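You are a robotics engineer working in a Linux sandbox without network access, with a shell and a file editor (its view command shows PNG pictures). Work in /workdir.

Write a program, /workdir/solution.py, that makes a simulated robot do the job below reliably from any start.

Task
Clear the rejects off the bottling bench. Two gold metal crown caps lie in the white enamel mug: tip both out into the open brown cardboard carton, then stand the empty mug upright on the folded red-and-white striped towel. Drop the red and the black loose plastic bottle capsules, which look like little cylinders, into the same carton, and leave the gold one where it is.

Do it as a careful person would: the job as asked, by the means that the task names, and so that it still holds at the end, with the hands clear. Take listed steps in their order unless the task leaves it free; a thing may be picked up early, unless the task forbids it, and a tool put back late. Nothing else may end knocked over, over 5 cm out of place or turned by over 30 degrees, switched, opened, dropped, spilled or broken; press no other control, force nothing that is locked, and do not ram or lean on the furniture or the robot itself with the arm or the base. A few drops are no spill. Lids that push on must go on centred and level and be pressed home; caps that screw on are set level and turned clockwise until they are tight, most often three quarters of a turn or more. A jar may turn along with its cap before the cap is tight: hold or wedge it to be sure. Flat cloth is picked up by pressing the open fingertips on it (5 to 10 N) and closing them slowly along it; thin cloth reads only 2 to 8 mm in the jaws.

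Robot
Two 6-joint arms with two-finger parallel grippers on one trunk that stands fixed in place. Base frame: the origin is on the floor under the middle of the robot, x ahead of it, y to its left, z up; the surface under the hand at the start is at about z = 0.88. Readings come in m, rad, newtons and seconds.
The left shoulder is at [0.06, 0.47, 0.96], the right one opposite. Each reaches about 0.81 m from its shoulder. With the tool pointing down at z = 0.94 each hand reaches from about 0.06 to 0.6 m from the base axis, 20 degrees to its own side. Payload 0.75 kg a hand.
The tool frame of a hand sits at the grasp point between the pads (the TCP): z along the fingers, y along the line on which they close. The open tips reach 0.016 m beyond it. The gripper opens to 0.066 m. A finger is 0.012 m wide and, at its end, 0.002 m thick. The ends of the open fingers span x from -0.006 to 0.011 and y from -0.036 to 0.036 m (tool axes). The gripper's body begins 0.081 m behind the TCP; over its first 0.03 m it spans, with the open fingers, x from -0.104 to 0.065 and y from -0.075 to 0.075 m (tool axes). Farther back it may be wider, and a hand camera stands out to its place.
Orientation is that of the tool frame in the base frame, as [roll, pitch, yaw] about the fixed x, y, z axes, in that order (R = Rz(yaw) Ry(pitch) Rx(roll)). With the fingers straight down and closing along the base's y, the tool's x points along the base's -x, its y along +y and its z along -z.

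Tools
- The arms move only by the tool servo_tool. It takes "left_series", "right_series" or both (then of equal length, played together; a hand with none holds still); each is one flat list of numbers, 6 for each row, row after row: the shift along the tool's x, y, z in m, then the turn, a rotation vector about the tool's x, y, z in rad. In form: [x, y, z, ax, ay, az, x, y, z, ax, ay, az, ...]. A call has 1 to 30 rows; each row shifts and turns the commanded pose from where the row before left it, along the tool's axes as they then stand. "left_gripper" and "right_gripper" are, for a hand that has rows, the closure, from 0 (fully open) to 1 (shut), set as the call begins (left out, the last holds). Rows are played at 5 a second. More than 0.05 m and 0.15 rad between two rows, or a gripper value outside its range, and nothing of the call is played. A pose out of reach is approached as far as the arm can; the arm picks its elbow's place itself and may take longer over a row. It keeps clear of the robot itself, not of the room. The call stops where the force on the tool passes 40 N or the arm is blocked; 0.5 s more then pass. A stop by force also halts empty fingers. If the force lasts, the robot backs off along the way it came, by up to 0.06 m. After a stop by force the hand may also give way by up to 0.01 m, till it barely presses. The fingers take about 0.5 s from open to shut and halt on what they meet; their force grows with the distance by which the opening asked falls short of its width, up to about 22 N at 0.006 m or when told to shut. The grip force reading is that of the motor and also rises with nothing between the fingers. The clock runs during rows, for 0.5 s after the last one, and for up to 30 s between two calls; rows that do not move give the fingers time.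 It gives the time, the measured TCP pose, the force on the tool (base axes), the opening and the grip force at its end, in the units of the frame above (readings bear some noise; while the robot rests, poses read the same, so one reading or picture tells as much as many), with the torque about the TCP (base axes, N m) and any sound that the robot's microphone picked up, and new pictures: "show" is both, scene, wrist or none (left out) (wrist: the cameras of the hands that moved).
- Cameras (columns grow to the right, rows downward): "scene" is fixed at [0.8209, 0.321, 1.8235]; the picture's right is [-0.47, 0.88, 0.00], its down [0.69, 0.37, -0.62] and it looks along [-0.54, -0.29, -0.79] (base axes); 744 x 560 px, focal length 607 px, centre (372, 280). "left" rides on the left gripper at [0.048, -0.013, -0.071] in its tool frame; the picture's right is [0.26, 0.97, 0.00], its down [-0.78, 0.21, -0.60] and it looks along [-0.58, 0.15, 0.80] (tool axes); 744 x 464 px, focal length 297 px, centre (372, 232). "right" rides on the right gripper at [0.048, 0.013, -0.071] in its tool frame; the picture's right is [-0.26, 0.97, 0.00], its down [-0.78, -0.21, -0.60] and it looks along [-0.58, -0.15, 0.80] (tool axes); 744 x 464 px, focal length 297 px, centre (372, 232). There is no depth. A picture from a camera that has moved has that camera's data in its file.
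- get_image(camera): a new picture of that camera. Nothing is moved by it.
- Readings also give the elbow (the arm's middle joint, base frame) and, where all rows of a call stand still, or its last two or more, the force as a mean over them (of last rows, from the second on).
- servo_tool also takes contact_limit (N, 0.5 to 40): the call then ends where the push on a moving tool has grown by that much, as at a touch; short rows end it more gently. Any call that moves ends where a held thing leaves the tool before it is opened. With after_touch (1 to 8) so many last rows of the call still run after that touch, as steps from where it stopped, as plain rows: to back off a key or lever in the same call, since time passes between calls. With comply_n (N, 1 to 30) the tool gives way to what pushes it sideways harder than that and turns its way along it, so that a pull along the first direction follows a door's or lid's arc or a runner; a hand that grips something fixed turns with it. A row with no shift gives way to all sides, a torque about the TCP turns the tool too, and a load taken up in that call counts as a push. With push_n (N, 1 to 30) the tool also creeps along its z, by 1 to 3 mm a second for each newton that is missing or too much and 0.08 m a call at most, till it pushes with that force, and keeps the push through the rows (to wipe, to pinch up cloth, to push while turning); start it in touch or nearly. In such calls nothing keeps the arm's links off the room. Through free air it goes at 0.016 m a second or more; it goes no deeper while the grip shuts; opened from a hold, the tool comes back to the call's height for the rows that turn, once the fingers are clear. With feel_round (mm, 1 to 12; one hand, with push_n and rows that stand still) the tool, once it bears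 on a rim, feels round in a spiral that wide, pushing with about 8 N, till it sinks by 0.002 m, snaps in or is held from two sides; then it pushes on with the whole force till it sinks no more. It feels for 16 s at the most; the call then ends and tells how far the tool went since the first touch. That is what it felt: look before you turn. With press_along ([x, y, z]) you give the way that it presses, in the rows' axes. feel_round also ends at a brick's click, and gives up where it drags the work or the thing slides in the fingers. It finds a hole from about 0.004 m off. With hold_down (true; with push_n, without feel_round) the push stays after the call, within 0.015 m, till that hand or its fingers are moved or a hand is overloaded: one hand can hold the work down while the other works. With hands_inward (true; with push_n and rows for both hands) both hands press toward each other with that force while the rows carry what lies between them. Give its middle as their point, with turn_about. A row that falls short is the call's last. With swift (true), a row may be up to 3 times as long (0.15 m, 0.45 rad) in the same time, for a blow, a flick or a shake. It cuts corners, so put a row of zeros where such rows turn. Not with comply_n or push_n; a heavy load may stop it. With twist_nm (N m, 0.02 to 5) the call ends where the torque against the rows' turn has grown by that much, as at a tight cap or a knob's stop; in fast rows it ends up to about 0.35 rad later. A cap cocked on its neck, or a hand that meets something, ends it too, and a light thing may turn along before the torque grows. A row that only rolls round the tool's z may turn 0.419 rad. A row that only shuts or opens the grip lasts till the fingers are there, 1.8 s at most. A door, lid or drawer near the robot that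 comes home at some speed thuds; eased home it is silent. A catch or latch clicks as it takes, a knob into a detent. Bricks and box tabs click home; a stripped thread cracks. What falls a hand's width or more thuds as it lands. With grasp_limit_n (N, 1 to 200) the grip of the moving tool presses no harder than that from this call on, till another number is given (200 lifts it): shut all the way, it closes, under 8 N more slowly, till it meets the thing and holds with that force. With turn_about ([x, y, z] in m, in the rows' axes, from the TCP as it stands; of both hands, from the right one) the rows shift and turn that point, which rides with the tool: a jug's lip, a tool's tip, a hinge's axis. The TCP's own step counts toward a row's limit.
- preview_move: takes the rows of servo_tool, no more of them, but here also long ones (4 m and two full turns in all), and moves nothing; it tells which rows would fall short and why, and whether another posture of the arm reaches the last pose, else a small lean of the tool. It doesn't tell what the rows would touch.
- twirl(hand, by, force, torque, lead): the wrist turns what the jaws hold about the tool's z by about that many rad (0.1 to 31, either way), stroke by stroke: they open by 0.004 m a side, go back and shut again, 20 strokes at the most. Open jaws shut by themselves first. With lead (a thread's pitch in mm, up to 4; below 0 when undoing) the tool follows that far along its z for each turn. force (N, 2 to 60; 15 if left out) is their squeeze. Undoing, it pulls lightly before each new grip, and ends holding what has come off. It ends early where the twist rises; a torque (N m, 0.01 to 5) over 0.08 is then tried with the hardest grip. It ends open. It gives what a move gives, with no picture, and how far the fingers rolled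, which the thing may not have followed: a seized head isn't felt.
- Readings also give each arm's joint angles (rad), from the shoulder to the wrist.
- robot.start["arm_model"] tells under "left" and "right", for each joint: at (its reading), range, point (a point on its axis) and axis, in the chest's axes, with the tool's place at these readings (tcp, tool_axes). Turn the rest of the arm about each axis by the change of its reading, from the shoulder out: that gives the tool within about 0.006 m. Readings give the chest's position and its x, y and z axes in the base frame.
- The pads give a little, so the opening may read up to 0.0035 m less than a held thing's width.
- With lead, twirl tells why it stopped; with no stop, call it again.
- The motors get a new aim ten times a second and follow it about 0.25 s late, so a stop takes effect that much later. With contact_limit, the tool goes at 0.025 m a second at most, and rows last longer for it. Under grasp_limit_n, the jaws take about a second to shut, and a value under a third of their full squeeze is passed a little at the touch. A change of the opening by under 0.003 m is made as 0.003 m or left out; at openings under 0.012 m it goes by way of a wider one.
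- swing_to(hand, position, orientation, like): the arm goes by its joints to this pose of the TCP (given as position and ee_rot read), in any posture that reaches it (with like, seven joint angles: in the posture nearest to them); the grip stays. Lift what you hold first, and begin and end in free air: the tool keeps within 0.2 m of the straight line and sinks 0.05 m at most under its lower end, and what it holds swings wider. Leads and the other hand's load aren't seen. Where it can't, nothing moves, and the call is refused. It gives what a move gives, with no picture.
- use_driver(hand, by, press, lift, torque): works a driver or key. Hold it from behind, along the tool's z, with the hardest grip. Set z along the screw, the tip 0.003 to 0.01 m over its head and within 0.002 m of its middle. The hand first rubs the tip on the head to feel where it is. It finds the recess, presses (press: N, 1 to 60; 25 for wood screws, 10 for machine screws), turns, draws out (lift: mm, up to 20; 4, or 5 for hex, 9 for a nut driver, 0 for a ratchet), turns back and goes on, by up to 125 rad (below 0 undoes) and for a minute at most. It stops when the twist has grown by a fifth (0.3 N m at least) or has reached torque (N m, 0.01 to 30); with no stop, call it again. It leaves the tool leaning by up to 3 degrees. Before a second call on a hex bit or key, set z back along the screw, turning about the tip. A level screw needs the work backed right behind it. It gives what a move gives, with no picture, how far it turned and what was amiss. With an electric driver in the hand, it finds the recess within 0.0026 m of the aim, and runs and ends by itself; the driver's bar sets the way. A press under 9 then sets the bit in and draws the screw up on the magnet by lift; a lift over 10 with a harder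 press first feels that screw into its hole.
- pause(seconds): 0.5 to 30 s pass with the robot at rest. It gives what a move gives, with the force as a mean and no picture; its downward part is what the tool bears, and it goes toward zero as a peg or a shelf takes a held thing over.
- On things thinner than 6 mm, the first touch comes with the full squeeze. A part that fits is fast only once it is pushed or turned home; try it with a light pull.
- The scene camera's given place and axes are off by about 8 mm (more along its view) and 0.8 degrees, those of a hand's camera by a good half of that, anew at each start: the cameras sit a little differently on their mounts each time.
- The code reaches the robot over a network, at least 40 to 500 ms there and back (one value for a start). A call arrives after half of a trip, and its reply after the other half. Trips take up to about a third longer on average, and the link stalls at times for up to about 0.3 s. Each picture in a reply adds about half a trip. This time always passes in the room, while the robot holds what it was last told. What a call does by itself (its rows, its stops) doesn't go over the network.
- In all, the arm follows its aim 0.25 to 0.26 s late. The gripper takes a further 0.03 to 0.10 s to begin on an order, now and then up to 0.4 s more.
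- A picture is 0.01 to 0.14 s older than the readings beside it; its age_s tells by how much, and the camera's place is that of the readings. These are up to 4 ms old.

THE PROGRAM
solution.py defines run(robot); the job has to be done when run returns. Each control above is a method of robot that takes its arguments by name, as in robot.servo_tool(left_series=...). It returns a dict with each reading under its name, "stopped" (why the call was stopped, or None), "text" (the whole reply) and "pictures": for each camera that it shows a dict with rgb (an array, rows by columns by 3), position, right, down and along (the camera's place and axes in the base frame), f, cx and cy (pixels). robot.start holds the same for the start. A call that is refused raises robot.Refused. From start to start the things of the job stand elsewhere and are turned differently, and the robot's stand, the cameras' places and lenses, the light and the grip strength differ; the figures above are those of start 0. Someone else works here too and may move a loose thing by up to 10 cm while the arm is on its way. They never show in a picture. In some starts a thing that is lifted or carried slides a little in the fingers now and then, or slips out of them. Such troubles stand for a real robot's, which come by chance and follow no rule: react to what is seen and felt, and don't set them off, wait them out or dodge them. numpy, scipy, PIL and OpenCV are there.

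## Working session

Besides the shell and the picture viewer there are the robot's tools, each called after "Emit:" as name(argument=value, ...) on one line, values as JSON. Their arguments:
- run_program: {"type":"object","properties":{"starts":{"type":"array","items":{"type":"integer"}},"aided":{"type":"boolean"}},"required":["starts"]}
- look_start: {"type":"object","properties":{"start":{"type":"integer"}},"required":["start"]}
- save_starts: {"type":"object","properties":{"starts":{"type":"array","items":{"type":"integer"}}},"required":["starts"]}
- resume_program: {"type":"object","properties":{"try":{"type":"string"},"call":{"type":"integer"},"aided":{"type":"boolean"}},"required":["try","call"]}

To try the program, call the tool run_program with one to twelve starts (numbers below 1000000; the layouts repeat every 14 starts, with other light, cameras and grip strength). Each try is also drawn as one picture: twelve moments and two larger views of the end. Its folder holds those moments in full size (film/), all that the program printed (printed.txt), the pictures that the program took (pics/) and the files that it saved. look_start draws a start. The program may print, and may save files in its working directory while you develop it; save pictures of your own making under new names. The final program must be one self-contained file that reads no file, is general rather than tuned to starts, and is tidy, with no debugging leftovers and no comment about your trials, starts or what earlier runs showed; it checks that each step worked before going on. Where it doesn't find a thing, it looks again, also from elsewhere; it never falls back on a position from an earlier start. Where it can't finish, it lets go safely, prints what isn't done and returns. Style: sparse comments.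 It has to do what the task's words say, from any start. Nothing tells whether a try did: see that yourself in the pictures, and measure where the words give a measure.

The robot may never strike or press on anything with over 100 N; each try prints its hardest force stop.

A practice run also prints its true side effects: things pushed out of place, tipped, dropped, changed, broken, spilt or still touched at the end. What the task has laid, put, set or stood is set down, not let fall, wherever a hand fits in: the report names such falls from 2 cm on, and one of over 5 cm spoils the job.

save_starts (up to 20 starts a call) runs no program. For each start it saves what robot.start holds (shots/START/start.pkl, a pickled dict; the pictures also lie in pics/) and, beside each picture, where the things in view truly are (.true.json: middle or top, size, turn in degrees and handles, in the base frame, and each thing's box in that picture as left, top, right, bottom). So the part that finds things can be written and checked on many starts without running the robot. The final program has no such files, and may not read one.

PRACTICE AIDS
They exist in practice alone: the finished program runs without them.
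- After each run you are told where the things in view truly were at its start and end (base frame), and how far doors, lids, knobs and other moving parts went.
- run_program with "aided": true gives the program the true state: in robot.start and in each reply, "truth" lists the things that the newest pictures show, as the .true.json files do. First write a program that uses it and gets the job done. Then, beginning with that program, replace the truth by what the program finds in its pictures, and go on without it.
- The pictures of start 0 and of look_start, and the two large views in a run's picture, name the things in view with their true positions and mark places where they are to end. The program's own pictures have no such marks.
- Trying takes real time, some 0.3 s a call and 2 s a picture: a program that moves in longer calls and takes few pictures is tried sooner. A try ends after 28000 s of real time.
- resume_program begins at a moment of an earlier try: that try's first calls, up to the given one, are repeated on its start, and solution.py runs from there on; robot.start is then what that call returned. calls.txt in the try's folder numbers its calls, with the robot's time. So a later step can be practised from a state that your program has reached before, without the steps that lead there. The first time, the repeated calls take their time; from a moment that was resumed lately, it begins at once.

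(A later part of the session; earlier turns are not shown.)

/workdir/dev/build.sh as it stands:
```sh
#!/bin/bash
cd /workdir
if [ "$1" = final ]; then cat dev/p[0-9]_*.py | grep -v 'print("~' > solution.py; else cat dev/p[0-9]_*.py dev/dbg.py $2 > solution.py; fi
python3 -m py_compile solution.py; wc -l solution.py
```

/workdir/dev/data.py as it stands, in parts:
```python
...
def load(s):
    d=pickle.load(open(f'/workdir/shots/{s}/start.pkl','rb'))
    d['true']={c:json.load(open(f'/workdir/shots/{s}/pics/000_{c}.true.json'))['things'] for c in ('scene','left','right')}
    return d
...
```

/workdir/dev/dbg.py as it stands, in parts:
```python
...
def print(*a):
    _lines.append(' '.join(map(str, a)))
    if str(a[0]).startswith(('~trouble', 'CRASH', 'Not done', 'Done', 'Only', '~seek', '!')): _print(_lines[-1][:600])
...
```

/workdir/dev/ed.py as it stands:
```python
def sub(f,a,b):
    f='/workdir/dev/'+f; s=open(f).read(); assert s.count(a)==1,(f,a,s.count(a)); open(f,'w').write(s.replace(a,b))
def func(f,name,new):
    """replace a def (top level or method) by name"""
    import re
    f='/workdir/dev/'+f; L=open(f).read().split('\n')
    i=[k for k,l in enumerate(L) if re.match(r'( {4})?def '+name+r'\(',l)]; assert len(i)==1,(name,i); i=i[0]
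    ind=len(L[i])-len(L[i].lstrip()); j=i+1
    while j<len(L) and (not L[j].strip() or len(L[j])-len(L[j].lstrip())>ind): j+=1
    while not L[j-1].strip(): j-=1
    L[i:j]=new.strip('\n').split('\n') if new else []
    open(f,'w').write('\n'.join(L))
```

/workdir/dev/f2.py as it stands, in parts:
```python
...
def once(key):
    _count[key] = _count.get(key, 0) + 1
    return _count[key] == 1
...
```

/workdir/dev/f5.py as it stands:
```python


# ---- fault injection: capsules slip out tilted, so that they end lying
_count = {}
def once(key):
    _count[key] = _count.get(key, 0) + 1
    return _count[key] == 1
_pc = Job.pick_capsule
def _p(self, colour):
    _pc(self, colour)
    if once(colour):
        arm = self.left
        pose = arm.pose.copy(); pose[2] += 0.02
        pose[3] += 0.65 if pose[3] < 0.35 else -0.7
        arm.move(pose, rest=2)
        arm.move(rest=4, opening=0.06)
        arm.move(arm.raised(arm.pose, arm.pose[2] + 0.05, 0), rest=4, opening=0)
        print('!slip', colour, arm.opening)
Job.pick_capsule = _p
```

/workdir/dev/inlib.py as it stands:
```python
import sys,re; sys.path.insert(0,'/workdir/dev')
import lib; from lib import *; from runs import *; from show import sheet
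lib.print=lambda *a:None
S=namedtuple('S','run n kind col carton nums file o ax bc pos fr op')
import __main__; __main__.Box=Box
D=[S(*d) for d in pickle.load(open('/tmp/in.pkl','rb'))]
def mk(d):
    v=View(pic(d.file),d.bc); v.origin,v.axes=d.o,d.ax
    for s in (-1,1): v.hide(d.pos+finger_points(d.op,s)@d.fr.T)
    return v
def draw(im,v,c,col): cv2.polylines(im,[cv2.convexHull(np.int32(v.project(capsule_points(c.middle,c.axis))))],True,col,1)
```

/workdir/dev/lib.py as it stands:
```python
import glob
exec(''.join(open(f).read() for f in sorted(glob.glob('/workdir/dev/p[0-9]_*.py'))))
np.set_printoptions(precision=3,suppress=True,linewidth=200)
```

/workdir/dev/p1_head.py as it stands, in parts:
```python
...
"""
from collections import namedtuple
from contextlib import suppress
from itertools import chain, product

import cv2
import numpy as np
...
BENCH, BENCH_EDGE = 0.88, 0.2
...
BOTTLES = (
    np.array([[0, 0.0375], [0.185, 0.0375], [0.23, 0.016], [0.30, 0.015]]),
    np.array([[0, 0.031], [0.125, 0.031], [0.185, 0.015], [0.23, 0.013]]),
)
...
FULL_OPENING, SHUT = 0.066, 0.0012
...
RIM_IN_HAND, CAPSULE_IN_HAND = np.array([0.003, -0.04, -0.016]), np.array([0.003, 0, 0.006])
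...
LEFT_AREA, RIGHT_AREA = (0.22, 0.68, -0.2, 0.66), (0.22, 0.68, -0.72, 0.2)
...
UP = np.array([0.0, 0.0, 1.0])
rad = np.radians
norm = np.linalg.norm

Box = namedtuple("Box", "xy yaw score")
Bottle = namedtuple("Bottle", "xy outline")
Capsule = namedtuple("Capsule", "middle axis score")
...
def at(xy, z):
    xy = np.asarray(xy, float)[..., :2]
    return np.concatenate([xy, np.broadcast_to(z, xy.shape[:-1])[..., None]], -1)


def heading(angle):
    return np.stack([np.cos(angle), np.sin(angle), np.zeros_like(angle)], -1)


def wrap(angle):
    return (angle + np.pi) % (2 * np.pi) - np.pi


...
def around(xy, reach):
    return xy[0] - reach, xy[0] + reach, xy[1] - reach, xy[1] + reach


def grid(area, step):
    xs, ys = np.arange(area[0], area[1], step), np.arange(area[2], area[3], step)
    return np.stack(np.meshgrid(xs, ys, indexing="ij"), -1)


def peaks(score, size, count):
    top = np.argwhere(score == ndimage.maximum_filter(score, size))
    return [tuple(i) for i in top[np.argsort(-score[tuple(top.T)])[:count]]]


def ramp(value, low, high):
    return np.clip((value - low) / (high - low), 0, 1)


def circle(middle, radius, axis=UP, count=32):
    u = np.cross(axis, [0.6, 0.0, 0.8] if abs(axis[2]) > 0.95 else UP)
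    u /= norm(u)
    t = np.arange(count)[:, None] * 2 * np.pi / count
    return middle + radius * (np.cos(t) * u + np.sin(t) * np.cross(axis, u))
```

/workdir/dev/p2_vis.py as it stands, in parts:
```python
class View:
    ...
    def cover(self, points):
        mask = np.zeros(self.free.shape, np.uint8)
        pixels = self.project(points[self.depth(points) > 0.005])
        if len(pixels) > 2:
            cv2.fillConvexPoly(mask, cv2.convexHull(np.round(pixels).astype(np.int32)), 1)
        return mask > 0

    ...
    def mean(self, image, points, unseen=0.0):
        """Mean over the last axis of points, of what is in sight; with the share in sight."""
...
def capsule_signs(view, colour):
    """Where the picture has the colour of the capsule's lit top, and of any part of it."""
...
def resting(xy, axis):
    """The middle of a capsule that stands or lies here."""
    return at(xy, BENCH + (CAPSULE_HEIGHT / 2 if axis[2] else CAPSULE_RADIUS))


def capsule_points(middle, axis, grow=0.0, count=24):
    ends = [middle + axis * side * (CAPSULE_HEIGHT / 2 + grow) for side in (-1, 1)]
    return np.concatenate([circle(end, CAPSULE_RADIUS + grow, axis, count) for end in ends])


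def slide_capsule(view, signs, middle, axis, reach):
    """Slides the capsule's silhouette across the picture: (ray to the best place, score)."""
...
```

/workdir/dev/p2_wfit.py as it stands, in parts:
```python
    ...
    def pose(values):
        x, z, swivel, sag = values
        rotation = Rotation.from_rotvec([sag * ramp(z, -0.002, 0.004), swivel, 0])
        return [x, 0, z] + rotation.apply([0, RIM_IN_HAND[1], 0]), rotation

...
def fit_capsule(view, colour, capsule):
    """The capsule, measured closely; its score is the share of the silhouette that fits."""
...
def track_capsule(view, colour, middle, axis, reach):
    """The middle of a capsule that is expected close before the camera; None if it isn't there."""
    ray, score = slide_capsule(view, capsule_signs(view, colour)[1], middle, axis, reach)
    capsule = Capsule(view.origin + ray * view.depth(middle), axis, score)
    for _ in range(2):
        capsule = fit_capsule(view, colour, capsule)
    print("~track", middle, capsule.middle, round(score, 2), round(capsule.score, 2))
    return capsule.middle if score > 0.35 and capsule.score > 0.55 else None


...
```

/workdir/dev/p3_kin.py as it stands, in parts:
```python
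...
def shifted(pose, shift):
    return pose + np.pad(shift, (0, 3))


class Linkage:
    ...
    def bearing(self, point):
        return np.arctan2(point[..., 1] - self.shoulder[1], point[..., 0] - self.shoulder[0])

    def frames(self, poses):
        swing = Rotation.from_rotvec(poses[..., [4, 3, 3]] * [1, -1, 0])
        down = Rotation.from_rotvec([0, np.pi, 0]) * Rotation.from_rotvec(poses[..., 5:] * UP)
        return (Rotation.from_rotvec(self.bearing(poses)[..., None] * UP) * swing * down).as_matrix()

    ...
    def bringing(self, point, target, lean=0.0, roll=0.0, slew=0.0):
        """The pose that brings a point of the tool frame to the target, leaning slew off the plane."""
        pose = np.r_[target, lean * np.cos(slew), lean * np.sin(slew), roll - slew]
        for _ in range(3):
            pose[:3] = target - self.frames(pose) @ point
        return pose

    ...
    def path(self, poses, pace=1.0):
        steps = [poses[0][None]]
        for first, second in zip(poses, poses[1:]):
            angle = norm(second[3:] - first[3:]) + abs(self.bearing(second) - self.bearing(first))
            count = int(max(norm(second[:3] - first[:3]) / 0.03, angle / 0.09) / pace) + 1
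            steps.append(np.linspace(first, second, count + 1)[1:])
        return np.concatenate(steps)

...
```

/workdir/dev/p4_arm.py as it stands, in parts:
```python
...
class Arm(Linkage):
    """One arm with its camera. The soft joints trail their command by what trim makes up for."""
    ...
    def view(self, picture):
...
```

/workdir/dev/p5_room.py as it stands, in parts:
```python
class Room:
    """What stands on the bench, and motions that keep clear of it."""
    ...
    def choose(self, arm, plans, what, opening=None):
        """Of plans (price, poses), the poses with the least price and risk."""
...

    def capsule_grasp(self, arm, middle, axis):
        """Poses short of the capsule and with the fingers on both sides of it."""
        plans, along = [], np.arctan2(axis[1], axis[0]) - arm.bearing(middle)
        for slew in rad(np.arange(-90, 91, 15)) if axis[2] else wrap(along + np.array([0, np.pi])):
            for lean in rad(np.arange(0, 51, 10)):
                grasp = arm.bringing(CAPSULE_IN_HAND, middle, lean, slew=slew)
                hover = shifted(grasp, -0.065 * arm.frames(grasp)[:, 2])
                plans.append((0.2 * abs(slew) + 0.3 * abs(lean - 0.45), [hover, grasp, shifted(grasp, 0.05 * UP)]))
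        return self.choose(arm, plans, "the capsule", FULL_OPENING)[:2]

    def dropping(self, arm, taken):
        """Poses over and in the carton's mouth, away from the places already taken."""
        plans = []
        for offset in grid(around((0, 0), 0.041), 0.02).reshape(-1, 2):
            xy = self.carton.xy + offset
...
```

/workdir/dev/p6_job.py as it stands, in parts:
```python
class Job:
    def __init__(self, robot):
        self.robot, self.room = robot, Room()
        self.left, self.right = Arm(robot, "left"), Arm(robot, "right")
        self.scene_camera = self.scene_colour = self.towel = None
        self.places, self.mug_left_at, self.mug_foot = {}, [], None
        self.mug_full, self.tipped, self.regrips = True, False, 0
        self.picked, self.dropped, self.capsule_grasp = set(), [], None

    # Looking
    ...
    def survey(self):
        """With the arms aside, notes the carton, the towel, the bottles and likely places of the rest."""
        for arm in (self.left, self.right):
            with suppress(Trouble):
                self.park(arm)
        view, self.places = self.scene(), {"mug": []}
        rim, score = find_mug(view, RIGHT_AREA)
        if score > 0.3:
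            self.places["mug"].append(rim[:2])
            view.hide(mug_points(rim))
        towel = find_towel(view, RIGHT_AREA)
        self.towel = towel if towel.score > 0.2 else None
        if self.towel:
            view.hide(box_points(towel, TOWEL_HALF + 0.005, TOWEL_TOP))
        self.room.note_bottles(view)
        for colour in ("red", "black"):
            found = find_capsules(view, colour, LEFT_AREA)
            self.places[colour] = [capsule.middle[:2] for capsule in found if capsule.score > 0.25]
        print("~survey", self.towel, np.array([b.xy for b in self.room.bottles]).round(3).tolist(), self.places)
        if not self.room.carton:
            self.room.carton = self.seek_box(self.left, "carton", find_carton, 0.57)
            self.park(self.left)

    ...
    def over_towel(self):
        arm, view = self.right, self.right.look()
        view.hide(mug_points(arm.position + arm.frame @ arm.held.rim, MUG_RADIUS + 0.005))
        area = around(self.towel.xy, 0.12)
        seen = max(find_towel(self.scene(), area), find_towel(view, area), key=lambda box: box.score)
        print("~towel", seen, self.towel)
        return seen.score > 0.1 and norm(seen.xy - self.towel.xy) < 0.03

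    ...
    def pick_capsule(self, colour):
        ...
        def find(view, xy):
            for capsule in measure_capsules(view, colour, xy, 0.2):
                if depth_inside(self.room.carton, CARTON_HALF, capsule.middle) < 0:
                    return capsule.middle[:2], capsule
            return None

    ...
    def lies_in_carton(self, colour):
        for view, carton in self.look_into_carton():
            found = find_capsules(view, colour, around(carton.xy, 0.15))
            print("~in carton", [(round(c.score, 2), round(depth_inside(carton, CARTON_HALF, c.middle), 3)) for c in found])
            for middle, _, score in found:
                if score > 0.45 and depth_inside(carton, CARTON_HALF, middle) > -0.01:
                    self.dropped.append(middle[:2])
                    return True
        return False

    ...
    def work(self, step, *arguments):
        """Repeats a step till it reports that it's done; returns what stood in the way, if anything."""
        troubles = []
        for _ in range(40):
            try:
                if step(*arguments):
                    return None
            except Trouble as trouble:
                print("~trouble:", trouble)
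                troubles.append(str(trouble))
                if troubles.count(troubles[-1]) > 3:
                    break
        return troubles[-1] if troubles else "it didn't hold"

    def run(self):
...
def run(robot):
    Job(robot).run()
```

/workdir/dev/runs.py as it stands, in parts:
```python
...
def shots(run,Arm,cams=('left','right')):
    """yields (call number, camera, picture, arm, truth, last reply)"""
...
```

```bash
cd /workdir; python3 - <<'E'
import sys; sys.path.insert(0,'dev')
from ed import *
func('p2_vis.py','find_capsules','''
def capsule_options(view, signs, xy):
    """A capsule near this place as it fits the picture standing, and lying in each direction."""
    options = []
    for axis in [UP, *heading(rad(np.arange(0, 180, 15)))]:
        middle = resting(xy, axis)
        ray, score = slide_capsule(view, signs, middle, axis, 0.02)
        middle = view.origin + ray * (middle[2] - view.origin[2]) / ray[2]
        options.append(Capsule(middle, axis, score + 0.06 * axis[2]))
    return options


def find_capsules(view, colour, area, possible=1):
    """Patches of this colour that are the shape of a capsule, standing or lying, best first."""
    top, signs = (np.float32(image * possible) for image in capsule_signs(view, colour))
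    places = at(grid(area, 0.004), BENCH + 0.02)
    core = view.mean(signs, places[..., None, :] + circle(0, 0.009, view.axes[2], 8))[0]
    halo = view.mean(signs, places[..., None, :] + circle(0, 0.042, view.axes[2], 16), 0.5)[0]
    rough = ndimage.uniform_filter(core - halo, 3)
    found = []
    for index in (index for index in peaks(rough, 11, 5) if rough[index] > 0.15):
        best = max(capsule_options(view, signs, places[index]), key=by_score)
        if not view.close:
            body = view.cover(capsule_points(best.middle, best.axis)) & (view.free > 0)
            lit = top[body].sum() / max(body.sum(), 1)
            bare = np.float32((view.light > -0.3) & (np.abs(view.red) < 0.12))
            on_bench = view.mean(bare, circle(best.middle, 0.045, view.axes[2]), 1)[0]
            best = best._replace(score=best.score * ramp(lit, 0.02, 0.15) * ramp(on_bench, 0.3, 0.55))
        if all(norm(best.middle - other.middle) > 0.02 for other in found):
            found.append(best)
    return sorted(found, key=by_score, reverse=True)[:3]
''')
sub('p1_head.py','''norm = np.linalg.norm
''','''norm = np.linalg.norm
by_score = attrgetter("score")
''')
sub('p1_head.py','''from itertools import chain, product
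''','''from itertools import chain, product
from operator import attrgetter
''')
sub('p6_job.py','key=lambda box: box.score)','key=by_score)')
sub('p6_job.py','''            found = find_capsules(view, colour, around(carton.xy, 0.15))
''','''            not_cardboard = ramp(view.blue, -0.35, -0.2)
            found = find_capsules(view, colour, around(carton.xy, 0.15), not_cardboard)
''')
E
cat > /tmp/x.py <<'E'
import sys; sys.path.insert(0,'/workdir/dev')
from inlib import *
R=[]
for d in [d for d in D if d.kind=='find'][int(sys.argv[1])::2]:
    v=mk(d); c=find_capsules(v,d.col,around(d.nums[:2],0.04))
    if not c: continue
    st,*ly=capsule_options(v,capsule_signs(v,d.col)[1],c[0].middle)
    ly=sorted(ly,key=by_score)[::-1][:3]
    fits=[fit_capsule(v,d.col,o) for o in [st,*ly]]
    ray=c[0].middle-v.origin
    R.append((d.run[-13:],d.n,d.col,np.degrees(np.arccos(-ray[2]/norm(ray))),[st.score,ly[0].score],[f.score for f in fits],[np.degrees(np.arctan2(f.axis[1],f.axis[0]))%180 for f in fits[1:]],[f.middle[2] for f in fits[:2]]))
pickle.dump(R,open(f'/tmp/R{sys.argv[1]}.pkl','wb'))
E
export OMP_NUM_THREADS=1 OPENBLAS_NUM_THREADS=1; time (python3 /tmp/x.py 0 & python3 /tmp/x.py 1; wait); cat > /tmp/y.py <<'E'
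import pickle,numpy as np
np.set_printoptions(precision=2,suppress=True,linewidth=200)
R=sum([pickle.load(open(f'/tmp/R{i}.pkl','rb')) for i in (0,1)],[])
p=lambda r:print(r[0][-4:],r[1],r[2],round(r[3]),np.array(r[4]),np.array(r[5]),np.round(r[6]),np.round(np.array(r[7])*1000))
X=sorted([r for r in R if not r[0].startswith('025')],key=lambda r:r[5][0]-max(r[5][1:]))
print(len(X),np.percentile([r[5][0]-max(r[5][1:]) for r in X],[5,25,50]))
for r in X[:8]: p(r)
print(); seen=set()
for r in sorted(r for r in R if r[0].startswith('025')):
    k=(r[0],r[2],round(r[5][0],1))
    if k not in seen: p(r)
    seen.add(k)
E
python3 /tmp/y.py
```

```text
104 [0.   0.24 0.26]
t208 91 black 28 [0.49 0.58] [0.22 0.47 0.77 0.56] [92. 90. 65.] [928. 894.]
t208 95 black 21 [0.47 0.42] [0.22 0.38 0.41 0.3 ] [88. 91.  6.] [993. 914.]
t204 56 red 55 [0.79 0.8 ] [0.85 0.89 0.87 0.91] [145. 145. 145.] [887. 890.]
t401 62 red 56 [0.93 0.84] [0.95 0.95 0.94 0.96] [169. 169. 173.] [905. 910.]
t402 59 red 55 [0.92 0.87] [0.99 0.99 1.   0.99] [152. 153. 144.] [905. 905.]
t301 84 black 47 [0.68 0.65] [1. 1. 1. 1.] [153. 153. 154.] [890. 889.]
1005 60 red 54 [0.88 0.85] [0.99 0.99 0.99 0.98] [174. 171. 173.] [895. 896.]
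t403 60 red 53 [0.89 0.86] [0.99 0.98 0.97 0.97] [174. 175. 172.] [896. 897.]

1000 60 red 34 [0.88 0.75] [1.   0.74 0.75 0.73] [171. 169. 178.] [891. 884.]
1000 118 black 34 [0.86 0.73] [1.   0.72 0.71 0.73] [163. 174. 161.] [890. 883.]
1000 145 black 32 [0.67 0.8 ] [0.87 1.   1.   1.  ] [19. 20. 19.] [889. 888.]
1001 58 red 33 [0.87 0.74] [1.   0.72 0.71 0.73] [168. 171. 179.] [891. 884.]
1001 85 red 32 [0.9  0.79] [0.8 1.  1.  1. ] [1. 1. 0.] [891. 889.]
1001 226 black 35 [0.87 0.74] [1.   0.75 0.75 0.75] [152. 157. 160.] [897. 893.]
1001 252 black 26 [0.66 0.61] [0.33 0.55 0.62 0.56] [179.  83. 178.] [914. 898.]
1001 256 black 28 [0.61 0.59] [0.54 0.56 0.51 0.14] [178.  84.  12.] [888. 896.]
1001 258 black 46 [0.69 0.83] [0.79 0.92 0.92 0.92] [167. 167. 167.] [899. 886.]
1001 260 black 35 [0.84 0.86] [0.71 0.88 0.88 0.88] [164. 165. 164.] [899. 897.]
1001 271 black 27 [0.67 0.6 ] [0.36 0.6  0.61 0.57] [179.  83.  84.] [913. 898.]
1003 63 red 38 [0.93 0.82] [0.95 0.69 0.71 0.71] [163. 162. 166.] [906. 905.]
1003 87 red 36 [0.91 0.88] [0.76 0.95 0.95 0.94] [165. 165. 164.] [903. 901.]
1003 116 black 38 [0.87 0.77] [1.   0.77 0.77 0.75] [159. 160. 166.] [903. 902.]
1004 60 red 38 [0.94 0.82] [1.   0.72 0.7  0.72] [155. 146. 155.] [905. 900.]
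1004 90 red 37 [0.92 0.84] [0.83 0.98 1.   1.  ] [142. 142. 142.] [898. 898.]
1004 159 black 37 [0.93 0.81] [1.   0.72 0.72 0.73] [155. 153. 162.] [905. 899.]
real	0m26.756s
user	0m49.288s
sys	0m0.116s
```

```bash
cd /workdir; python3 - <<'E'
import sys; sys.path.insert(0,'dev')
from ed import *
func('p2_wfit.py','measure_capsules','''
def measure_capsules(view, colour, xy, reach, upright):
    """The capsules of this colour near this place whose size shows them to rest on the bench.
    From some angles a standing and a lying one look alike; upright tells which to take then."""
    area = np.clip(around(xy, reach), np.repeat(LEFT_AREA[::2], 2), np.repeat(LEFT_AREA[1::2], 2))
    for rough in find_capsules(view, colour, area):
        if rough.score > 0.45:
            standing, *lying = capsule_options(view, capsule_signs(view, colour)[1], rough.middle)
            standing, lying = (fit_capsule(view, colour, option) for option in (standing, max(lying, key=by_score)))
            capsule = standing if standing.score > lying.score + (-0.08 if upright else 0.08) else lying
            print("~" + colour, rough.middle, capsule.axis, round(rough.score, 2), capsule.middle, round(capsule.score, 2))
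            if capsule.score > 0.75 and abs(capsule.middle[2] - rough.middle[2]) < 0.028:
                yield capsule
''')
sub('p2_wfit.py','capsule.score > 0.55 else None','capsule.score > 0.66 else None')
sub('p6_job.py','''        arm = self.left

        def find(view, xy):
            for capsule in measure_capsules(view, colour, xy, 0.2):''','''        arm = self.left
        self.attempts[colour] += 1

        def find(view, xy):
            for capsule in measure_capsules(view, colour, xy, 0.2, upright=self.attempts[colour] % 2):''')
sub('p6_job.py','''        self.picked, self.dropped, self.capsule_grasp = set(), [], None
''','''        self.attempts, self.picked, self.dropped, self.capsule_grasp = Counter(), set(), [], None
''')
sub('p1_head.py','from collections import namedtuple','from collections import Counter, namedtuple')
sub('p6_job.py','troubles.count(troubles[-1]) > 3','troubles.count(troubles[-1]) > 4')
func('p5_room.py','capsule_grasp','''
    def capsule_grasp(self, arm, middle, axis):
        """Poses short of the capsule and with the fingers on both sides of it, or at a pinch on its ends."""
        along = np.arctan2(axis[1], axis[0]) - arm.bearing(middle)
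        ways = [(0, slew) for slew in rad(np.arange(-90, 91, 15))]
        if not axis[2]:
            ways = [(quarter % 2, wrap(along + quarter * np.pi / 2)) for quarter in range(4)]
        plans = []
        for (price, slew), lean in product(ways, rad(np.arange(0, 51, 10))):
            grasp = arm.bringing(CAPSULE_IN_HAND, middle, lean, slew=slew)
            hover = shifted(grasp, -0.065 * arm.frames(grasp)[:, 2])
            plans.append((price + 0.2 * abs(slew) + 0.3 * abs(lean - 0.45), [hover, grasp, shifted(grasp, 0.05 * UP)]))
        return self.choose(arm, plans, "the capsule", FULL_OPENING)[:2]
''')
E
dev/build.sh dev dev/f5.py; grep -E "~others|~black|~carton" runs/025_start1001/log.txt | tail -8 | cut -c1-200
cat > /tmp/x.py <<'E'
import sys; sys.path.insert(0,'/workdir/dev')
from inlib import *
arm=next(shots('runs/025_start1001',Arm,('left',)))[3]
room=Room(); room.carton=Box(np.array([0.329,0.086]),rad(80),1); room.bottles=[Bottle(np.array([0.524,0.25]),BOTTLES[0]),Bottle(np.array([0.539,0.58]),BOTTLES[0])]
for d in (0,0.01,0.02,0.04,0.06):
  o=[]
  for a in (170,125,80,35):
    try:
        h,g=room.capsule_grasp(arm,np.array([0.352,0.223+d,0.8975]),heading(rad(a))); o.append(np.degrees(g[3:]).round())
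    except Trouble: o.append(None)
  print(d,o)
E
python3 /tmp/x.py
```

```text
1473 solution.py
~black [0.34  0.234 0.897] [-0.966  0.259  0.   ] 0.78 [0.354 0.229 0.886] 0.92
~black [0.349 0.23  0.897] [-0.966  0.259  0.   ] 0.85 [0.35  0.233 0.897] 0.88
~others [0.35  0.233 0.897] [array([0.344, 0.469]), array([0.503, 0.264])]
~black [ 0.217 -0.127  0.897] [0. 1. 0.] 0.58 [ 0.22  -0.126  0.887] 0.57
~black [ 0.21  -0.134  0.897] [0.966 0.259 0.   ] 0.58 [ 0.215 -0.135  0.899] 0.09
~black [0.34  0.235 0.897] [-0.966  0.259  0.   ] 0.78 [0.354 0.229 0.886] 0.91
~black [0.35  0.23  0.897] [-0.966  0.259  0.   ] 0.85 [0.35  0.233 0.897] 0.89
~others [0.35  0.233 0.897] [array([0.344, 0.469]), array([0.503, 0.264])]
0 [array([ 10., -17.,  60.]), None, array([ 10., -17.,  60.]), None]
0.01 [array([ 24., -44.,  61.]), None, array([ 24., -44.,  61.]), None]
0.02 [array([ 23., -44.,  62.]), None, array([ 23., -44.,  62.]), None]
0.04 [array([ 21., -45.,  65.]), None, array([ 21., -45.,  65.]), None]
0.06 [array([ 19., -46.,  67.]), array([ 28., -11.,  22.]), array([ 19., -46.,  67.]), array([ 28., -11.,  22.])]
```

Emit:
run_program(starts=[1001,1003,1004,1005], aided=true)

```text
start 1001: the program ran to its end; ended at 347 s after 174 calls; force stops 0; side effects: none; picture: runs/026_start1001/film.png
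truly, at the start (base frame, m): enamel mug middle [0.349, -0.165, 0.92], turned -90.0 degrees; empty waste carton middle [0.329, 0.086, 0.935], turned 80.0 degrees; crown cap middle [0.349, -0.133, 0.887], turned -90.0 degrees; folded tea towel middle [0.341, -0.502, 0.888], turned -66.0 degrees; shrink capsule middle [0.338, 0.419, 0.905], turned -95.0 degrees; shrink capsule middle [0.387, 0.309, 0.905], turned 158.0 degrees; corked bottle middle [0.539, 0.58, 1.03], turned -90.0 degrees; shrink capsule middle [0.539, 0.42, 0.905], turned -90.0 degrees; corked bottle middle [0.524, 0.25, 1.03], turned -90.0 degrees; wooden box lid middle [0.539, -0.5, 0.885], turned -90.0 degrees; new cork middle [0.531, 0.685, 0.908], turned -34.0 degrees; juice bottle middle [0.539, -0.17, 0.995], turned -90.0 degrees; new cork middle [0.587, 0.685, 0.908], turned 125.0 degrees
truly, at the end (base frame, m): enamel mug middle [0.326, -0.51, 0.937], turned -170.0 degrees; empty waste carton middle [0.329, 0.086, 0.935], turned 80.0 degrees; crown cap middle [0.394, 0.094, 0.887], turned 73.0 degrees; crown cap middle [0.237, 0.0, 0.9], turned 65.0 degrees; folded tea towel middle [0.341, -0.502, 0.888], turned -66.0 degrees; shrink capsule middle [0.327, 0.084, 0.902], turned -143.0 degrees; shrink capsule middle [0.288, 0.001, 0.902], turned -11.0 degrees; corked bottle middle [0.539, 0.58, 1.03], turned -90.0 degrees; wooden box lid middle [0.539, -0.5, 0.885], turned -90.0 degrees; cork tray middle [0.559, 0.73, 0.891], turned -90.0 degrees; wooden box lid middle [0.529, -0.81, 0.905], turned -89.0 degrees; house wine bottle middle [0.529, 0.88, 1.03], turned -90.0 degrees; wooden box lid middle [0.529, -0.81, 0.895], turned -91.0 degrees; wooden box lid middle [0.529, -0.81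, 0.885], turned -89.0 degrees; stoppers drawer middle [0.445, -0.64, 0.745], slid to 0.0 (shut 0.0, open 0.315); corked bottle middle [0.524, 0.25, 1.03], turned -90.0 degrees
truly, parts that move: stoppers drawer slides from 0 (shut) to 315 (open) mm: 0 at the start, 0 to 0 on the way, 0 at the end; corks drawer slides from 0 (shut) to 315 (open) mm: 0 at the start, 0 to 0 on the way, 0 at the end; sprung label roller slides from 0 (shut) to 22 (open) mm: -0 at the start, -0 to -0 on the way, -0 at the end; cloths drawer slides from 0 (shut) to 315 (open) mm: 0 at the start, 0 to 0 on the way, 0 at the end; ribbon drawer slides from 0 (shut) to 315 (open) mm: 0 at the start, 0 to 0 on the way, 0 at the end; labeller roller arm turns from 0 (shut) to 52 (open) degrees: 0 at the start, 0 to 0 on the way, 0 at the end
Only one cap is in sight in the carton; the other may lie under it.
!slip red 0.0358
!slip black 0.0355
~seek black capsule [ 0.233 -0.221]
~seek black capsule [ 0.233 -0.221]
Done.

start 1003: the program ran to its end; ended at 359 s after 169 calls; force stops 0; side effects: none; picture: runs/026_start1003/film.png
truly, at the start (base frame, m): enamel mug middle [0.45, -0.271, 0.92], turned -90.0 degrees; empty waste carton middle [0.428, -0.042, 0.935], turned 83.0 degrees; crown cap middle [0.45, -0.273, 0.887], turned -90.0 degrees; folded tea towel middle [0.452, -0.556, 0.888], turned 140.0 degrees; shrink capsule middle [0.475, 0.28, 0.905], turned -34.0 degrees; shrink capsule middle [0.535, 0.266, 0.905], turned -78.0 degrees; corked bottle middle [0.64, 0.474, 1.03], turned -90.0 degrees; new cork middle [0.632, 0.579, 0.908], turned -34.0 degrees; juice bottle middle [0.64, -0.276, 0.995], turned -90.0 degrees; new cork middle [0.632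, 0.624, 0.908], turned -87.0 degrees; shrink capsule middle [0.64, 0.314, 0.905], turned -90.0 degrees
truly, at the end (base frame, m): enamel mug middle [0.44, -0.544, 0.937], turned -157.0 degrees; empty waste carton middle [0.428, -0.042, 0.935], turned 83.0 degrees; crown cap middle [0.449, -0.143, 0.887], turned -41.0 degrees; crown cap middle [0.428, -0.06, 0.887], turned -48.0 degrees; folded tea towel middle [0.452, -0.556, 0.888], turned 140.0 degrees; shrink capsule middle [0.487, 0.008, 0.902], turned -147.0 degrees; shrink capsule middle [0.448, -0.018, 0.902], turned 60.0 degrees; corked bottle middle [0.64, 0.474, 1.03], turned -90.0 degrees
truly, parts that move: cloths drawer slides from 0 (shut) to 315 (open) mm: 0 at the start, 0 to 0 on the way, 0 at the end; ribbon drawer slides from 0 (shut) to 315 (open) mm: 0 at the start, 0 to 0 on the way, 0 at the end; sprung label roller slides from 0 (shut) to 22 (open) mm: -0 at the start, -0 to -0 on the way, -0 at the end; labeller roller arm turns from 0 (shut) to 52 (open) degrees: 0 at the start, 0 to 0 on the way, 0 at the end; labeller turntable turns from 0 (shut) to 360 (open) degrees: 0 at the start, 0 to 0 on the way, 0 at the end; bottle labeller crank turns from 0 (shut) to 360 (open) degrees: 0 at the start, 0 to 0 on the way, 0 at the end
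!slip red 0.02
!slip black 0.0155
Done.

start 1004: the program ran to its end; ended at 296 s after 179 calls; force stops 0; side effects: none; picture: runs/026_start1004/film.png
truly, at the start (base frame, m): enamel mug middle [0.37, -0.215, 0.92], turned -90.0 degrees; empty waste carton middle [0.364, -0.02, 0.935], turned 179.0 degrees; crown cap middle [0.37, -0.183, 0.887], turned -90.0 degrees; crown cap middle [0.37, -0.217, 0.887], turned -90.0 degrees; folded tea towel middle [0.343, -0.542, 0.888], turned 15.0 degrees; shrink capsule middle [0.424, 0.24, 0.905], turned -24.0 degrees; shrink capsule middle [0.342, 0.35, 0.905], turned -96.0 degrees; corked bottle middle [0.56, 0.53, 1.03], turned -90.0 degrees; shrink capsule middle [0.56, 0.37, 0.905], turned -90.0 degrees; wooden box lid middle [0.56, -0.55, 0.885], turned -90.0 degrees; new cork middle [0.552, 0.635, 0.908], turned -34.0 degrees; corked bottle middle [0.545, 0.2, 1.03], turned -90.0 degrees; juice bottle middle [0.56, -0.22, 0.995], turned -90.0 degrees; new cork middle [0.552, 0.68, 0.908], turned -87.0 degrees; new cork middle [0.608, 0.635, 0.908], turned 125.0 degrees; new cork middle [0.552, 0.725, 0.908], turned -140.0 degrees
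truly, at the end (base frame, m): enamel mug middle [0.336, -0.537, 0.937], turned -169.0 degrees; empty waste carton middle [0.364, -0.02, 0.935], turned 179.0 degrees; crown cap middle [0.261, 0.028, 0.897], turned 99.0 degrees; crown cap middle [0.329, -0.076, 0.887], turned 91.0 degrees; folded tea towel middle [0.343, -0.542, 0.888], turned 15.0 degrees; shrink capsule middle [0.311, -0.032, 0.902], turned -146.0 degrees; shrink capsule middle [0.384, 0.013, 0.902], turned -146.0 degrees; corked bottle middle [0.56, 0.53, 1.03], turned -90.0 degrees; new cork middle [0.552, 0.68, 0.908], turned -87.0 degrees; wooden box lid middle [0.56, -0.55, 0.885], turned -90.0 degrees; cork tray middle [0.58, 0.68, 0.891], turned -90.0 degrees; shrink capsule middle [0.56, 0.37, 0.905], turned -90.0 degrees; stoppers drawer middle [0.445, -0.69, 0.745], slid to 0.0 (shut 0.0, open 0.315)
truly, parts that move: stoppers drawer slides from 0 (shut) to 315 (open) mm: 0 at the start, 0 to 0 on the way, 0 at the end; sprung label roller slides from 0 (shut) to 22 (open) mm: -0 at the start, -0 to -0 on the way, -0 at the end; labeller roller arm turns from 0 (shut) to 52 (open) degrees: 0 at the start, 0 to 0 on the way, 0 at the end; ribbon drawer slides from 0 (shut) to 315 (open) mm: 0 at the start, 0 to 0 on the way, 0 at the end
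Only one cap is in sight in the carton; the other may lie under it.
!slip red 0.0361
!slip black 0.0327
Done.

start 1005: the program ran to its end; ended at 295 s after 168 calls; force stops 0; side effects: none; picture: runs/026_start1005/film.png
truly, at the start (base frame, m): enamel mug middle [0.4, -0.152, 0.92], turned -90.0 degrees; empty waste carton middle [0.375, 0.12, 0.935], turned -62.0 degrees; crown cap middle [0.4, -0.12, 0.887], turned -90.0 degrees; folded tea towel middle [0.41, -0.389, 0.888], turned -91.0 degrees; shrink capsule middle [0.451, 0.34, 0.905], turned 156.0 degrees; shrink capsule middle [0.382, 0.44, 0.905], turned -75.0 degrees; corked bottle middle [0.59, 0.593, 1.03], turned -90.0 degrees; corked bottle middle [0.575, 0.263, 1.03], turned -90.0 degrees; shrink capsule middle [0.59, 0.433, 0.905], turned -90.0 degrees; wooden box lid middle [0.59, -0.487, 0.885], turned -90.0 degrees; new cork middle [0.582, 0.698, 0.908], turned -34.0 degrees
truly, at the end (base frame, m): enamel mug middle [0.404, -0.404, 0.937], turned -140.0 degrees; empty waste carton middle [0.375, 0.12, 0.935], turned -62.0 degrees; crown cap middle [0.33, 0.162, 0.887], turned 113.0 degrees; crown cap middle [0.352, 0.122, 0.887], turned -142.0 degrees; folded tea towel middle [0.41, -0.389, 0.888], turned -91.0 degrees; shrink capsule middle [0.494, 0.292, 0.898], turned -129.0 degrees; shrink capsule middle [0.452, 0.093, 0.902], turned -173.0 degrees; corked bottle middle [0.59, 0.593, 1.03], turned -90.0 degrees; wooden box lid middle [0.59, -0.487, 0.885], turned -90.0 degrees; shrink capsule middle [0.59, 0.433, 0.905], turned -90.0 degrees; stoppers drawer middle [0.445, -0.59, 0.745], slid to 0.0 (shut 0.0, open 0.315); wooden box lid middle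 [0.58, -0.797, 0.905], turned -89.0 degrees; wooden box lid middle [0.58, -0.797, 0.895], turned -91.0 degrees
truly, parts that move: stoppers drawer slides from 0 (shut) to 315 (open) mm: 0 at the start, 0 to 0 on the way, 0 at the end; ribbon drawer slides from 0 (shut) to 315 (open) mm: 0 at the start, 0 to 0 on the way, 0 at the end; sprung label roller slides from 0 (shut) to 22 (open) mm: -0 at the start, -0 to -0 on the way, -0 at the end; labeller roller arm turns from 0 (shut) to 52 (open) degrees: 0 at the start, 0 to 0 on the way, 0 at the end; labeller turntable turns from 0 (shut) to 360 (open) degrees: 0 at the start, 0 to 0 on the way, 0 at the end
!slip red 0.036
~trouble: there is no clear way to the capsule
~trouble: there is no clear way to the capsule
~trouble: there is no clear way to the capsule
~trouble: there is no clear way to the capsule
~trouble: there is no clear way to the capsule
!slip black 0.0362
Not done: dropping the red capsule into the carton (there is no clear way to the capsule).
```

```bash
cd /workdir; python3 - <<'E'
import sys; sys.path.insert(0,'dev')
from ed import *
sub('p5_room.py','''            ways = [(quarter % 2, wrap(along + quarter * np.pi / 2)) for quarter in range(4)]
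''','''            ways = [(abs(skew), wrap(along + half + skew)) for half in (0, np.pi) for skew in rad([0, -20, 20, 90])]
''')
sub('p5_room.py','on both sides of it, or at a pinch on its ends.','on both sides of it (or, if it lies, on its ends).')
sub('p6_job.py','the other may lie under it.','the other may be hidden there.')
E
grep -E "~others|~red|~survey|~carton" runs/026_start1005/log.txt | sed -n '4,9p' | cut -c1-330
cat > /tmp/x.py <<'E'
import sys; sys.path.insert(0,'/workdir/dev')
from inlib import *
arm=next(shots('runs/026_start1005',Arm,('left',)))[3]
room=Room(); room.carton=Box(np.array([0.375,0.12]),rad(-62),1); room.bottles=[Bottle(np.array([0.575,0.263]),BOTTLES[0]),Bottle(np.array([0.59,0.593]),BOTTLES[0])]
for d in (0,0.01,0.02):
  o=[]
  for a in range(0,180,20):
    try:
        h,g=room.capsule_grasp(arm,np.array([0.494-d,0.292,0.8975]),heading(rad(a))); o.append(np.degrees(g[3:]).round().astype(int).tolist())
    except Trouble: o.append(None)
  print(d,o)
E
python3 /tmp/x.py
```

```text
~survey None [[0.592, 0.598], [0.58, 0.27], [0.592, -0.158], [0.596, -0.05], [0.468, -0.442]] {'mug': [array([ 0.418, -0.392])], 'red': [], 'black': [array([0.384, 0.446])]}
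~survey None [[0.592, 0.598], [0.58, 0.274], [0.592, -0.158], [0.596, -0.05], [0.468, -0.442]] {'mug': [array([ 0.418, -0.392])], 'red': [], 'black': [array([0.384, 0.446])]}
~red [0.446 0.343 0.905] [0. 0. 1.] 0.86 [0.458 0.338 0.895] 1.0
~red [0.451 0.337 0.905] [0. 0. 1.] 0.97 [0.457 0.335 0.898] 1.0
~others [0.457 0.335 0.905] [array([0.384, 0.446]), array([0.376, 0.437])]
~survey None [[0.592, 0.598], [0.58, 0.274], [0.592, -0.158], [0.596, -0.05], [0.468, -0.442]] {'mug': [array([ 0.418, -0.392])], 'red': [array([0.495, 0.299])], 'black': [array([0.382, 0.45 ])]}
0 [[15, -37, 68], [34, -37, 48], [44, -23, 28], [9, -39, 78], [21, -34, 58], [21, -34, 58], [40, -31, 38], [40, -31, 38], None]
0.01 [[15, -37, 67], [27, -29, 47], [44, -23, 27], [11, -49, 77], [11, -49, 77], [22, -34, 57], [40, -30, 37], [40, -30, 37], [2, -50, 87]]
0.02 [[16, -37, 67], [27, -29, 47], [45, -22, 27], [11, -49, 77], [11, -49, 77], [22, -33, 57], [40, -30, 37], [40, -30, 37], [3, -50, 87]]
```

```bash
cd /workdir; cp dev/f2.py dev/f6.py; cat >> dev/f6.py <<'E'
_move0 = Arm.move
def _slipping(self, *poses, **kw):
    if isinstance(self.held, Mug) and poses and poses[-1][2] > self.pose[2] + 0.03 and once('slip'):
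        _move0(self, shifted(self.pose, 0.03 * UP), rest=1)
        _move0(self, rest=3, opening=0.03)
        _move0(self, poses[-1], rest=1)
        _move0(self, rest=5, opening=0)
        print('!slip', self.side, self.opening)
        return
    return _move0(self, *poses, **kw)
Arm.move = _slipping
E
dev/build.sh dev dev/f6.py
```

```text
1507 solution.py
```

Emit:
run_program(starts=[1006,1007,1008,1009], aided=true)

```text
start 1006: the program ran to its end; ended at 342 s after 185 calls; force stops 0; side effects: none; picture: runs/027_start1006/film.png
truly, at the start (base frame, m): enamel mug middle [0.45, -0.214, 0.92], turned -90.0 degrees; empty waste carton middle [0.392, -0.034, 0.935], turned 175.0 degrees; crown cap middle [0.45, -0.182, 0.887], turned -90.0 degrees; crown cap middle [0.45, -0.216, 0.887], turned -90.0 degrees; folded tea towel middle [0.453, -0.526, 0.888], turned 60.0 degrees; shrink capsule middle [0.424, 0.376, 0.905], turned 54.0 degrees; shrink capsule middle [0.5, 0.35, 0.905], turned 2.0 degrees; corked bottle middle [0.64, 0.531, 1.03], turned -90.0 degrees; shrink capsule middle [0.64, 0.371, 0.905], turned -90.0 degrees; wooden box lid middle [0.64, -0.549, 0.885], turned -90.0 degrees; new cork middle [0.632, 0.636, 0.908], turned -34.0 degrees; corked bottle middle [0.625, 0.201, 1.03], turned -90.0 degrees
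truly, at the end (base frame, m): enamel mug middle [0.441, -0.518, 0.937], turned 180.0 degrees; empty waste carton middle [0.392, -0.034, 0.935], turned 175.0 degrees; crown cap middle [0.365, -0.049, 0.887], turned 15.0 degrees; crown cap middle [0.447, -0.083, 0.887], turned 125.0 degrees; folded tea towel middle [0.453, -0.526, 0.888], turned 60.0 degrees; shrink capsule middle [0.439, -0.012, 0.902], turned -69.0 degrees; shrink capsule middle [0.304, 0.028, 0.902], turned -16.0 degrees; corked bottle middle [0.64, 0.531, 1.03], turned -90.0 degrees; new cork middle [0.632, 0.681, 0.908], turned -87.0 degrees
truly, parts that move: cloths drawer slides from 0 (shut) to 315 (open) mm: 0 at the start, 0 to 0 on the way, 0 at the end; sprung label roller slides from 0 (shut) to 22 (open) mm: -0 at the start, -0 to -0 on the way, -0 at the end; labeller roller arm turns from 0 (shut) to 52 (open) degrees: 0 at the start, 0 to 0 on the way, 0 at the end; stoppers drawer slides from 0 (shut) to 315 (open) mm: 0 at the start, 0 to 0 on the way, 0 at the end; ribbon drawer slides from 0 (shut) to 315 (open) mm: 0 at the start, 0 to 0 on the way, 0 at the end
!stale guess mug [-0.045 -0.056]
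!stale mug [-0.079  0.013]
~trouble: the thing to be picked up isn't where it was
!slip right 0.0
!stale carton [0.082 0.052]
~trouble: the carton isn't where it was
!stale towel [-0.094 -0.023]
~trouble: the towel isn't where it was
!stale guess red [-0.064 -0.032]
!stale red [ 0.02 -0.08]
~trouble: the thing to be picked up isn't where it was
!stale guess black [-0.054 -0.082]
Done.

start 1007: the program ran to its end; ended at 257 s after 168 calls; force stops 0; side effects: none; picture: runs/027_start1007/film.png
truly, at the start (base frame, m): enamel mug middle [0.4, -0.082, 0.92], turned -90.0 degrees; empty waste carton middle [0.434, 0.136, 0.935], turned 91.0 degrees; crown cap middle [0.4, -0.05, 0.887], turned -90.0 degrees; crown cap middle [0.4, -0.084, 0.887], turned -90.0 degrees; folded tea towel middle [0.343, -0.386, 0.888], turned 37.0 degrees; shrink capsule middle [0.4, 0.363, 0.905], turned -53.0 degrees; shrink capsule middle [0.37, 0.486, 0.905], turned -49.0 degrees; corked bottle middle [0.575, 0.333, 1.03], turned -90.0 degrees; shrink capsule middle [0.59, 0.503, 0.905], turned -90.0 degrees; corked bottle middle [0.59, 0.663, 1.03], turned -90.0 degrees; wooden box lid middle [0.59, -0.417, 0.885], turned -90.0 degrees
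truly, at the end (base frame, m): enamel mug middle [0.327, -0.383, 0.937], turned -147.0 degrees; empty waste carton middle [0.434, 0.136, 0.935], turned 91.0 degrees; crown cap middle [0.465, 0.084, 0.887], turned -4.0 degrees; crown cap middle [0.391, 0.035, 0.887], turned 141.0 degrees; folded tea towel middle [0.343, -0.386, 0.888], turned 37.0 degrees; shrink capsule middle [0.426, 0.132, 0.91], turned -69.0 degrees; shrink capsule middle [0.448, 0.1, 0.913], turned -96.0 degrees; corked bottle middle [0.59, 0.663, 1.03], turned -90.0 degrees; shrink capsule middle [0.59, 0.503, 0.905], turned -90.0 degrees; wooden box lid middle [0.58, -0.727, 0.905], turned -89.0 degrees; corked bottle middle [0.575, 0.333, 1.03], turned -90.0 degrees; wooden box lid middle [0.58, -0.727, 0.895], turned -91.0 degrees; wooden box lid middle [0.58, -0.727, 0.885], turned -89.0 degrees; stoppers drawer middle [0.445, -0.59, 0.745], slid to 0.0 (shut 0.0, open 0.315); wooden box lid middle [0.59, -0.417, 0.885], turned -90.0 degrees
truly, parts that move: stoppers drawer slides from 0 (shut) to 315 (open) mm: 0 at the start, 0 to 0 on the way, 0 at the end; cloths drawer slides from 0 (shut) to 315 (open) mm: 0 at the start, 0 to 0 on the way, 0 at the end; sprung label roller slides from 0 (shut) to 22 (open) mm: -0 at the start, -0 to -0 on the way, -0 at the end; labeller roller arm turns from 0 (shut) to 52 (open) degrees: 0 at the start, 0 to 0 on the way, 0 at the end; bottle labeller crank turns from 0 (shut) to 360 (open) degrees: 0 at the start, 0 to 0 on the way, 0 at the end
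!stale guess mug [-0.083 -0.052]
!stale mug [-0.066 -0.048]
~trouble: the thing to be picked up isn't where it was
!slip right 0.0
!stale carton [ 0.02  -0.059]
~trouble: the carton isn't where it was
!stale towel [-0.083 -0.037]
~trouble: the towel isn't where it was
!stale guess red [ 0.069 -0.04 ]
!stale red [ 0.073 -0.022]
~trouble: the thing to be picked up isn't where it was
!stale guess black [ 0.    -0.051]
Done.

start 1008: the program ran to its end; ended at 254 s after 164 calls; force stops 0; side effects: none; picture: runs/027_start1008/film.png
truly, at the start (base frame, m): enamel mug middle [0.339, -0.165, 0.92], turned -90.0 degrees; empty waste carton middle [0.338, 0.059, 0.935], turned -177.0 degrees; crown cap middle [0.339, -0.133, 0.887], turned -90.0 degrees; crown cap middle [0.339, -0.167, 0.887], turned -90.0 degrees; folded tea towel middle [0.328, -0.448, 0.888], turned -17.0 degrees; shrink capsule middle [0.277, 0.397, 0.905], turned 156.0 degrees; shrink capsule middle [0.444, 0.337, 0.905], turned -2.0 degrees; corked bottle middle [0.529, 0.58, 1.03], turned -90.0 degrees; shrink capsule middle [0.529, 0.42, 0.905], turned -90.0 degrees; corked bottle middle [0.514, 0.25, 1.03], turned -90.0 degrees; wooden box lid middle [0.529, -0.5, 0.885], turned -90.0 degrees; new cork middle [0.521, 0.685, 0.908], turned -34.0 degrees; juice bottle middle [0.529, -0.17, 0.995], turned -90.0 degrees; new cork middle [0.521, 0.73, 0.908], turned -87.0 degrees; new cork middle [0.577, 0.685, 0.908], turned 125.0 degrees
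truly, at the end (base frame, m): enamel mug middle [0.31, -0.441, 0.937], turned -151.0 degrees; empty waste carton middle [0.338, 0.059, 0.935], turned -177.0 degrees; crown cap middle [0.258, -0.002, 0.887], turned -133.0 degrees; crown cap middle [0.355, -0.006, 0.887], turned 163.0 degrees; folded tea towel middle [0.328, -0.448, 0.888], turned -17.0 degrees; shrink capsule middle [0.307, 0.1, 0.902], turned 44.0 degrees; shrink capsule middle [0.354, 0.077, 0.909], turned -23.0 degrees; corked bottle middle [0.529, 0.58, 1.03], turned -90.0 degrees; new cork middle [0.521, 0.685, 0.908], turned -34.0 degrees; wooden box lid middle [0.529, -0.5, 0.885], turned -90.0 degrees; shrink capsule middle [0.529, 0.42, 0.905], turned -90.0 degrees; new cork middle [0.521, 0.73, 0.908], turned -87.0 degrees; new cork middle [0.521, 0.775, 0.908], turned -140.0 degrees; new cork middle [0.577, 0.685, 0.908], turned 125.0 degrees; cork tray middle [0.549, 0.73, 0.891], turned -90.0 degrees; wooden box lid middle [0.519, -0.81, 0.905], turned -89.0 degrees
truly, parts that move: cloths drawer slides from 0 (shut) to 315 (open) mm: 0 at the start, 0 to 0 on the way, 0 at the end; stoppers drawer slides from 0 (shut) to 315 (open) mm: 0 at the start, 0 to 0 on the way, 0 at the end; ribbon drawer slides from 0 (shut) to 315 (open) mm: 0 at the start, 0 to 0 on the way, 0 at the end; corks drawer slides from 0 (shut) to 315 (open) mm: 0 at the start, 0 to 0 on the way, 0 at the end; sprung label roller slides from 0 (shut) to 22 (open) mm: -0 at the start, -0 to -0 on the way, -0 at the end
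!stale guess mug [0.005 0.057]
!stale mug [ 0.012 -0.055]
~trouble: there is no clear way to the mug's rim
!slip right 0.0
!stale carton [-0.074  0.002]
~trouble: the carton isn't where it was
!stale towel [ 0.044 -0.045]
~trouble: the towel isn't where it was
!stale guess red [0.053 0.039]
!stale red [0.047 0.076]
~trouble: the thing to be picked up isn't where it was
!stale guess black [-0.045  0.031]
Done.

start 1009: the program ran to its end; ended at 255 s after 159 calls; force stops 0; side effects: none; picture: runs/027_start1009/film.png
truly, at the start (base frame, m): enamel mug middle [0.4, -0.174, 0.92], turned -90.0 degrees; empty waste carton middle [0.354, 0.087, 0.935], turned 173.0 degrees; crown cap middle [0.4, -0.176, 0.887], turned -90.0 degrees; folded tea towel middle [0.36, -0.433, 0.888], turned 34.0 degrees; shrink capsule middle [0.371, 0.227, 0.905], turned 157.0 degrees; shrink capsule middle [0.496, 0.37, 0.905], turned 108.0 degrees; corked bottle middle [0.59, 0.571, 1.03], turned -90.0 degrees; shrink capsule middle [0.59, 0.411, 0.905], turned -90.0 degrees; corked bottle middle [0.575, 0.241, 1.03], turned -90.0 degrees; wooden box lid middle [0.59, -0.509, 0.885], turned -90.0 degrees; new cork middle [0.582, 0.676, 0.908], turned -34.0 degrees
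truly, at the end (base frame, m): enamel mug middle [0.349, -0.432, 0.937], turned -166.0 degrees; empty waste carton middle [0.354, 0.087, 0.935], turned 173.0 degrees; crown cap middle [0.3, 0.11, 0.887], turned -178.0 degrees; crown cap middle [0.362, 0.069, 0.887], turned 57.0 degrees; folded tea towel middle [0.36, -0.433, 0.888], turned 34.0 degrees; shrink capsule middle [0.339, 0.116, 0.902], turned -157.0 degrees; shrink capsule middle [0.422, 0.078, 0.902], turned 99.0 degrees; corked bottle middle [0.59, 0.571, 1.03], turned -90.0 degrees; wooden box lid middle [0.59, -0.509, 0.885], turned -90.0 degrees; shrink capsule middle [0.59, 0.411, 0.905], turned -90.0 degrees; stoppers drawer middle [0.445, -0.69, 0.745], slid to 0.0 (shut 0.0, open 0.315)
truly, parts that move: corks drawer slides from 0 (shut) to 315 (open) mm: 0 at the start, 0 to 0 on the way, 0 at the end; stoppers drawer slides from 0 (shut) to 315 (open) mm: 0 at the start, 0 to 0 on the way, 0 at the end; sprung label roller slides from 0 (shut) to 22 (open) mm: -0 at the start, -0 to -0 on the way, -0 at the end; labeller roller arm turns from 0 (shut) to 52 (open) degrees: 0 at the start, 0 to 0 on the way, 0 at the end
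!stale guess mug [-0.082  0.024]
!stale mug [ 0.067 -0.069]
~trouble: the thing to be picked up isn't where it was
!slip right 0.0
!stale carton [ 0.1   -0.005]
~trouble: the carton isn't where it was
!stale towel [ 0.057 -0.036]
~trouble: the towel isn't where it was
!stale guess red [ 0.014 -0.051]
!stale red [-0.032 -0.092]
~trouble: there is no clear way to the capsule
!stale guess black [ 0.033 -0.077]
Done.
```

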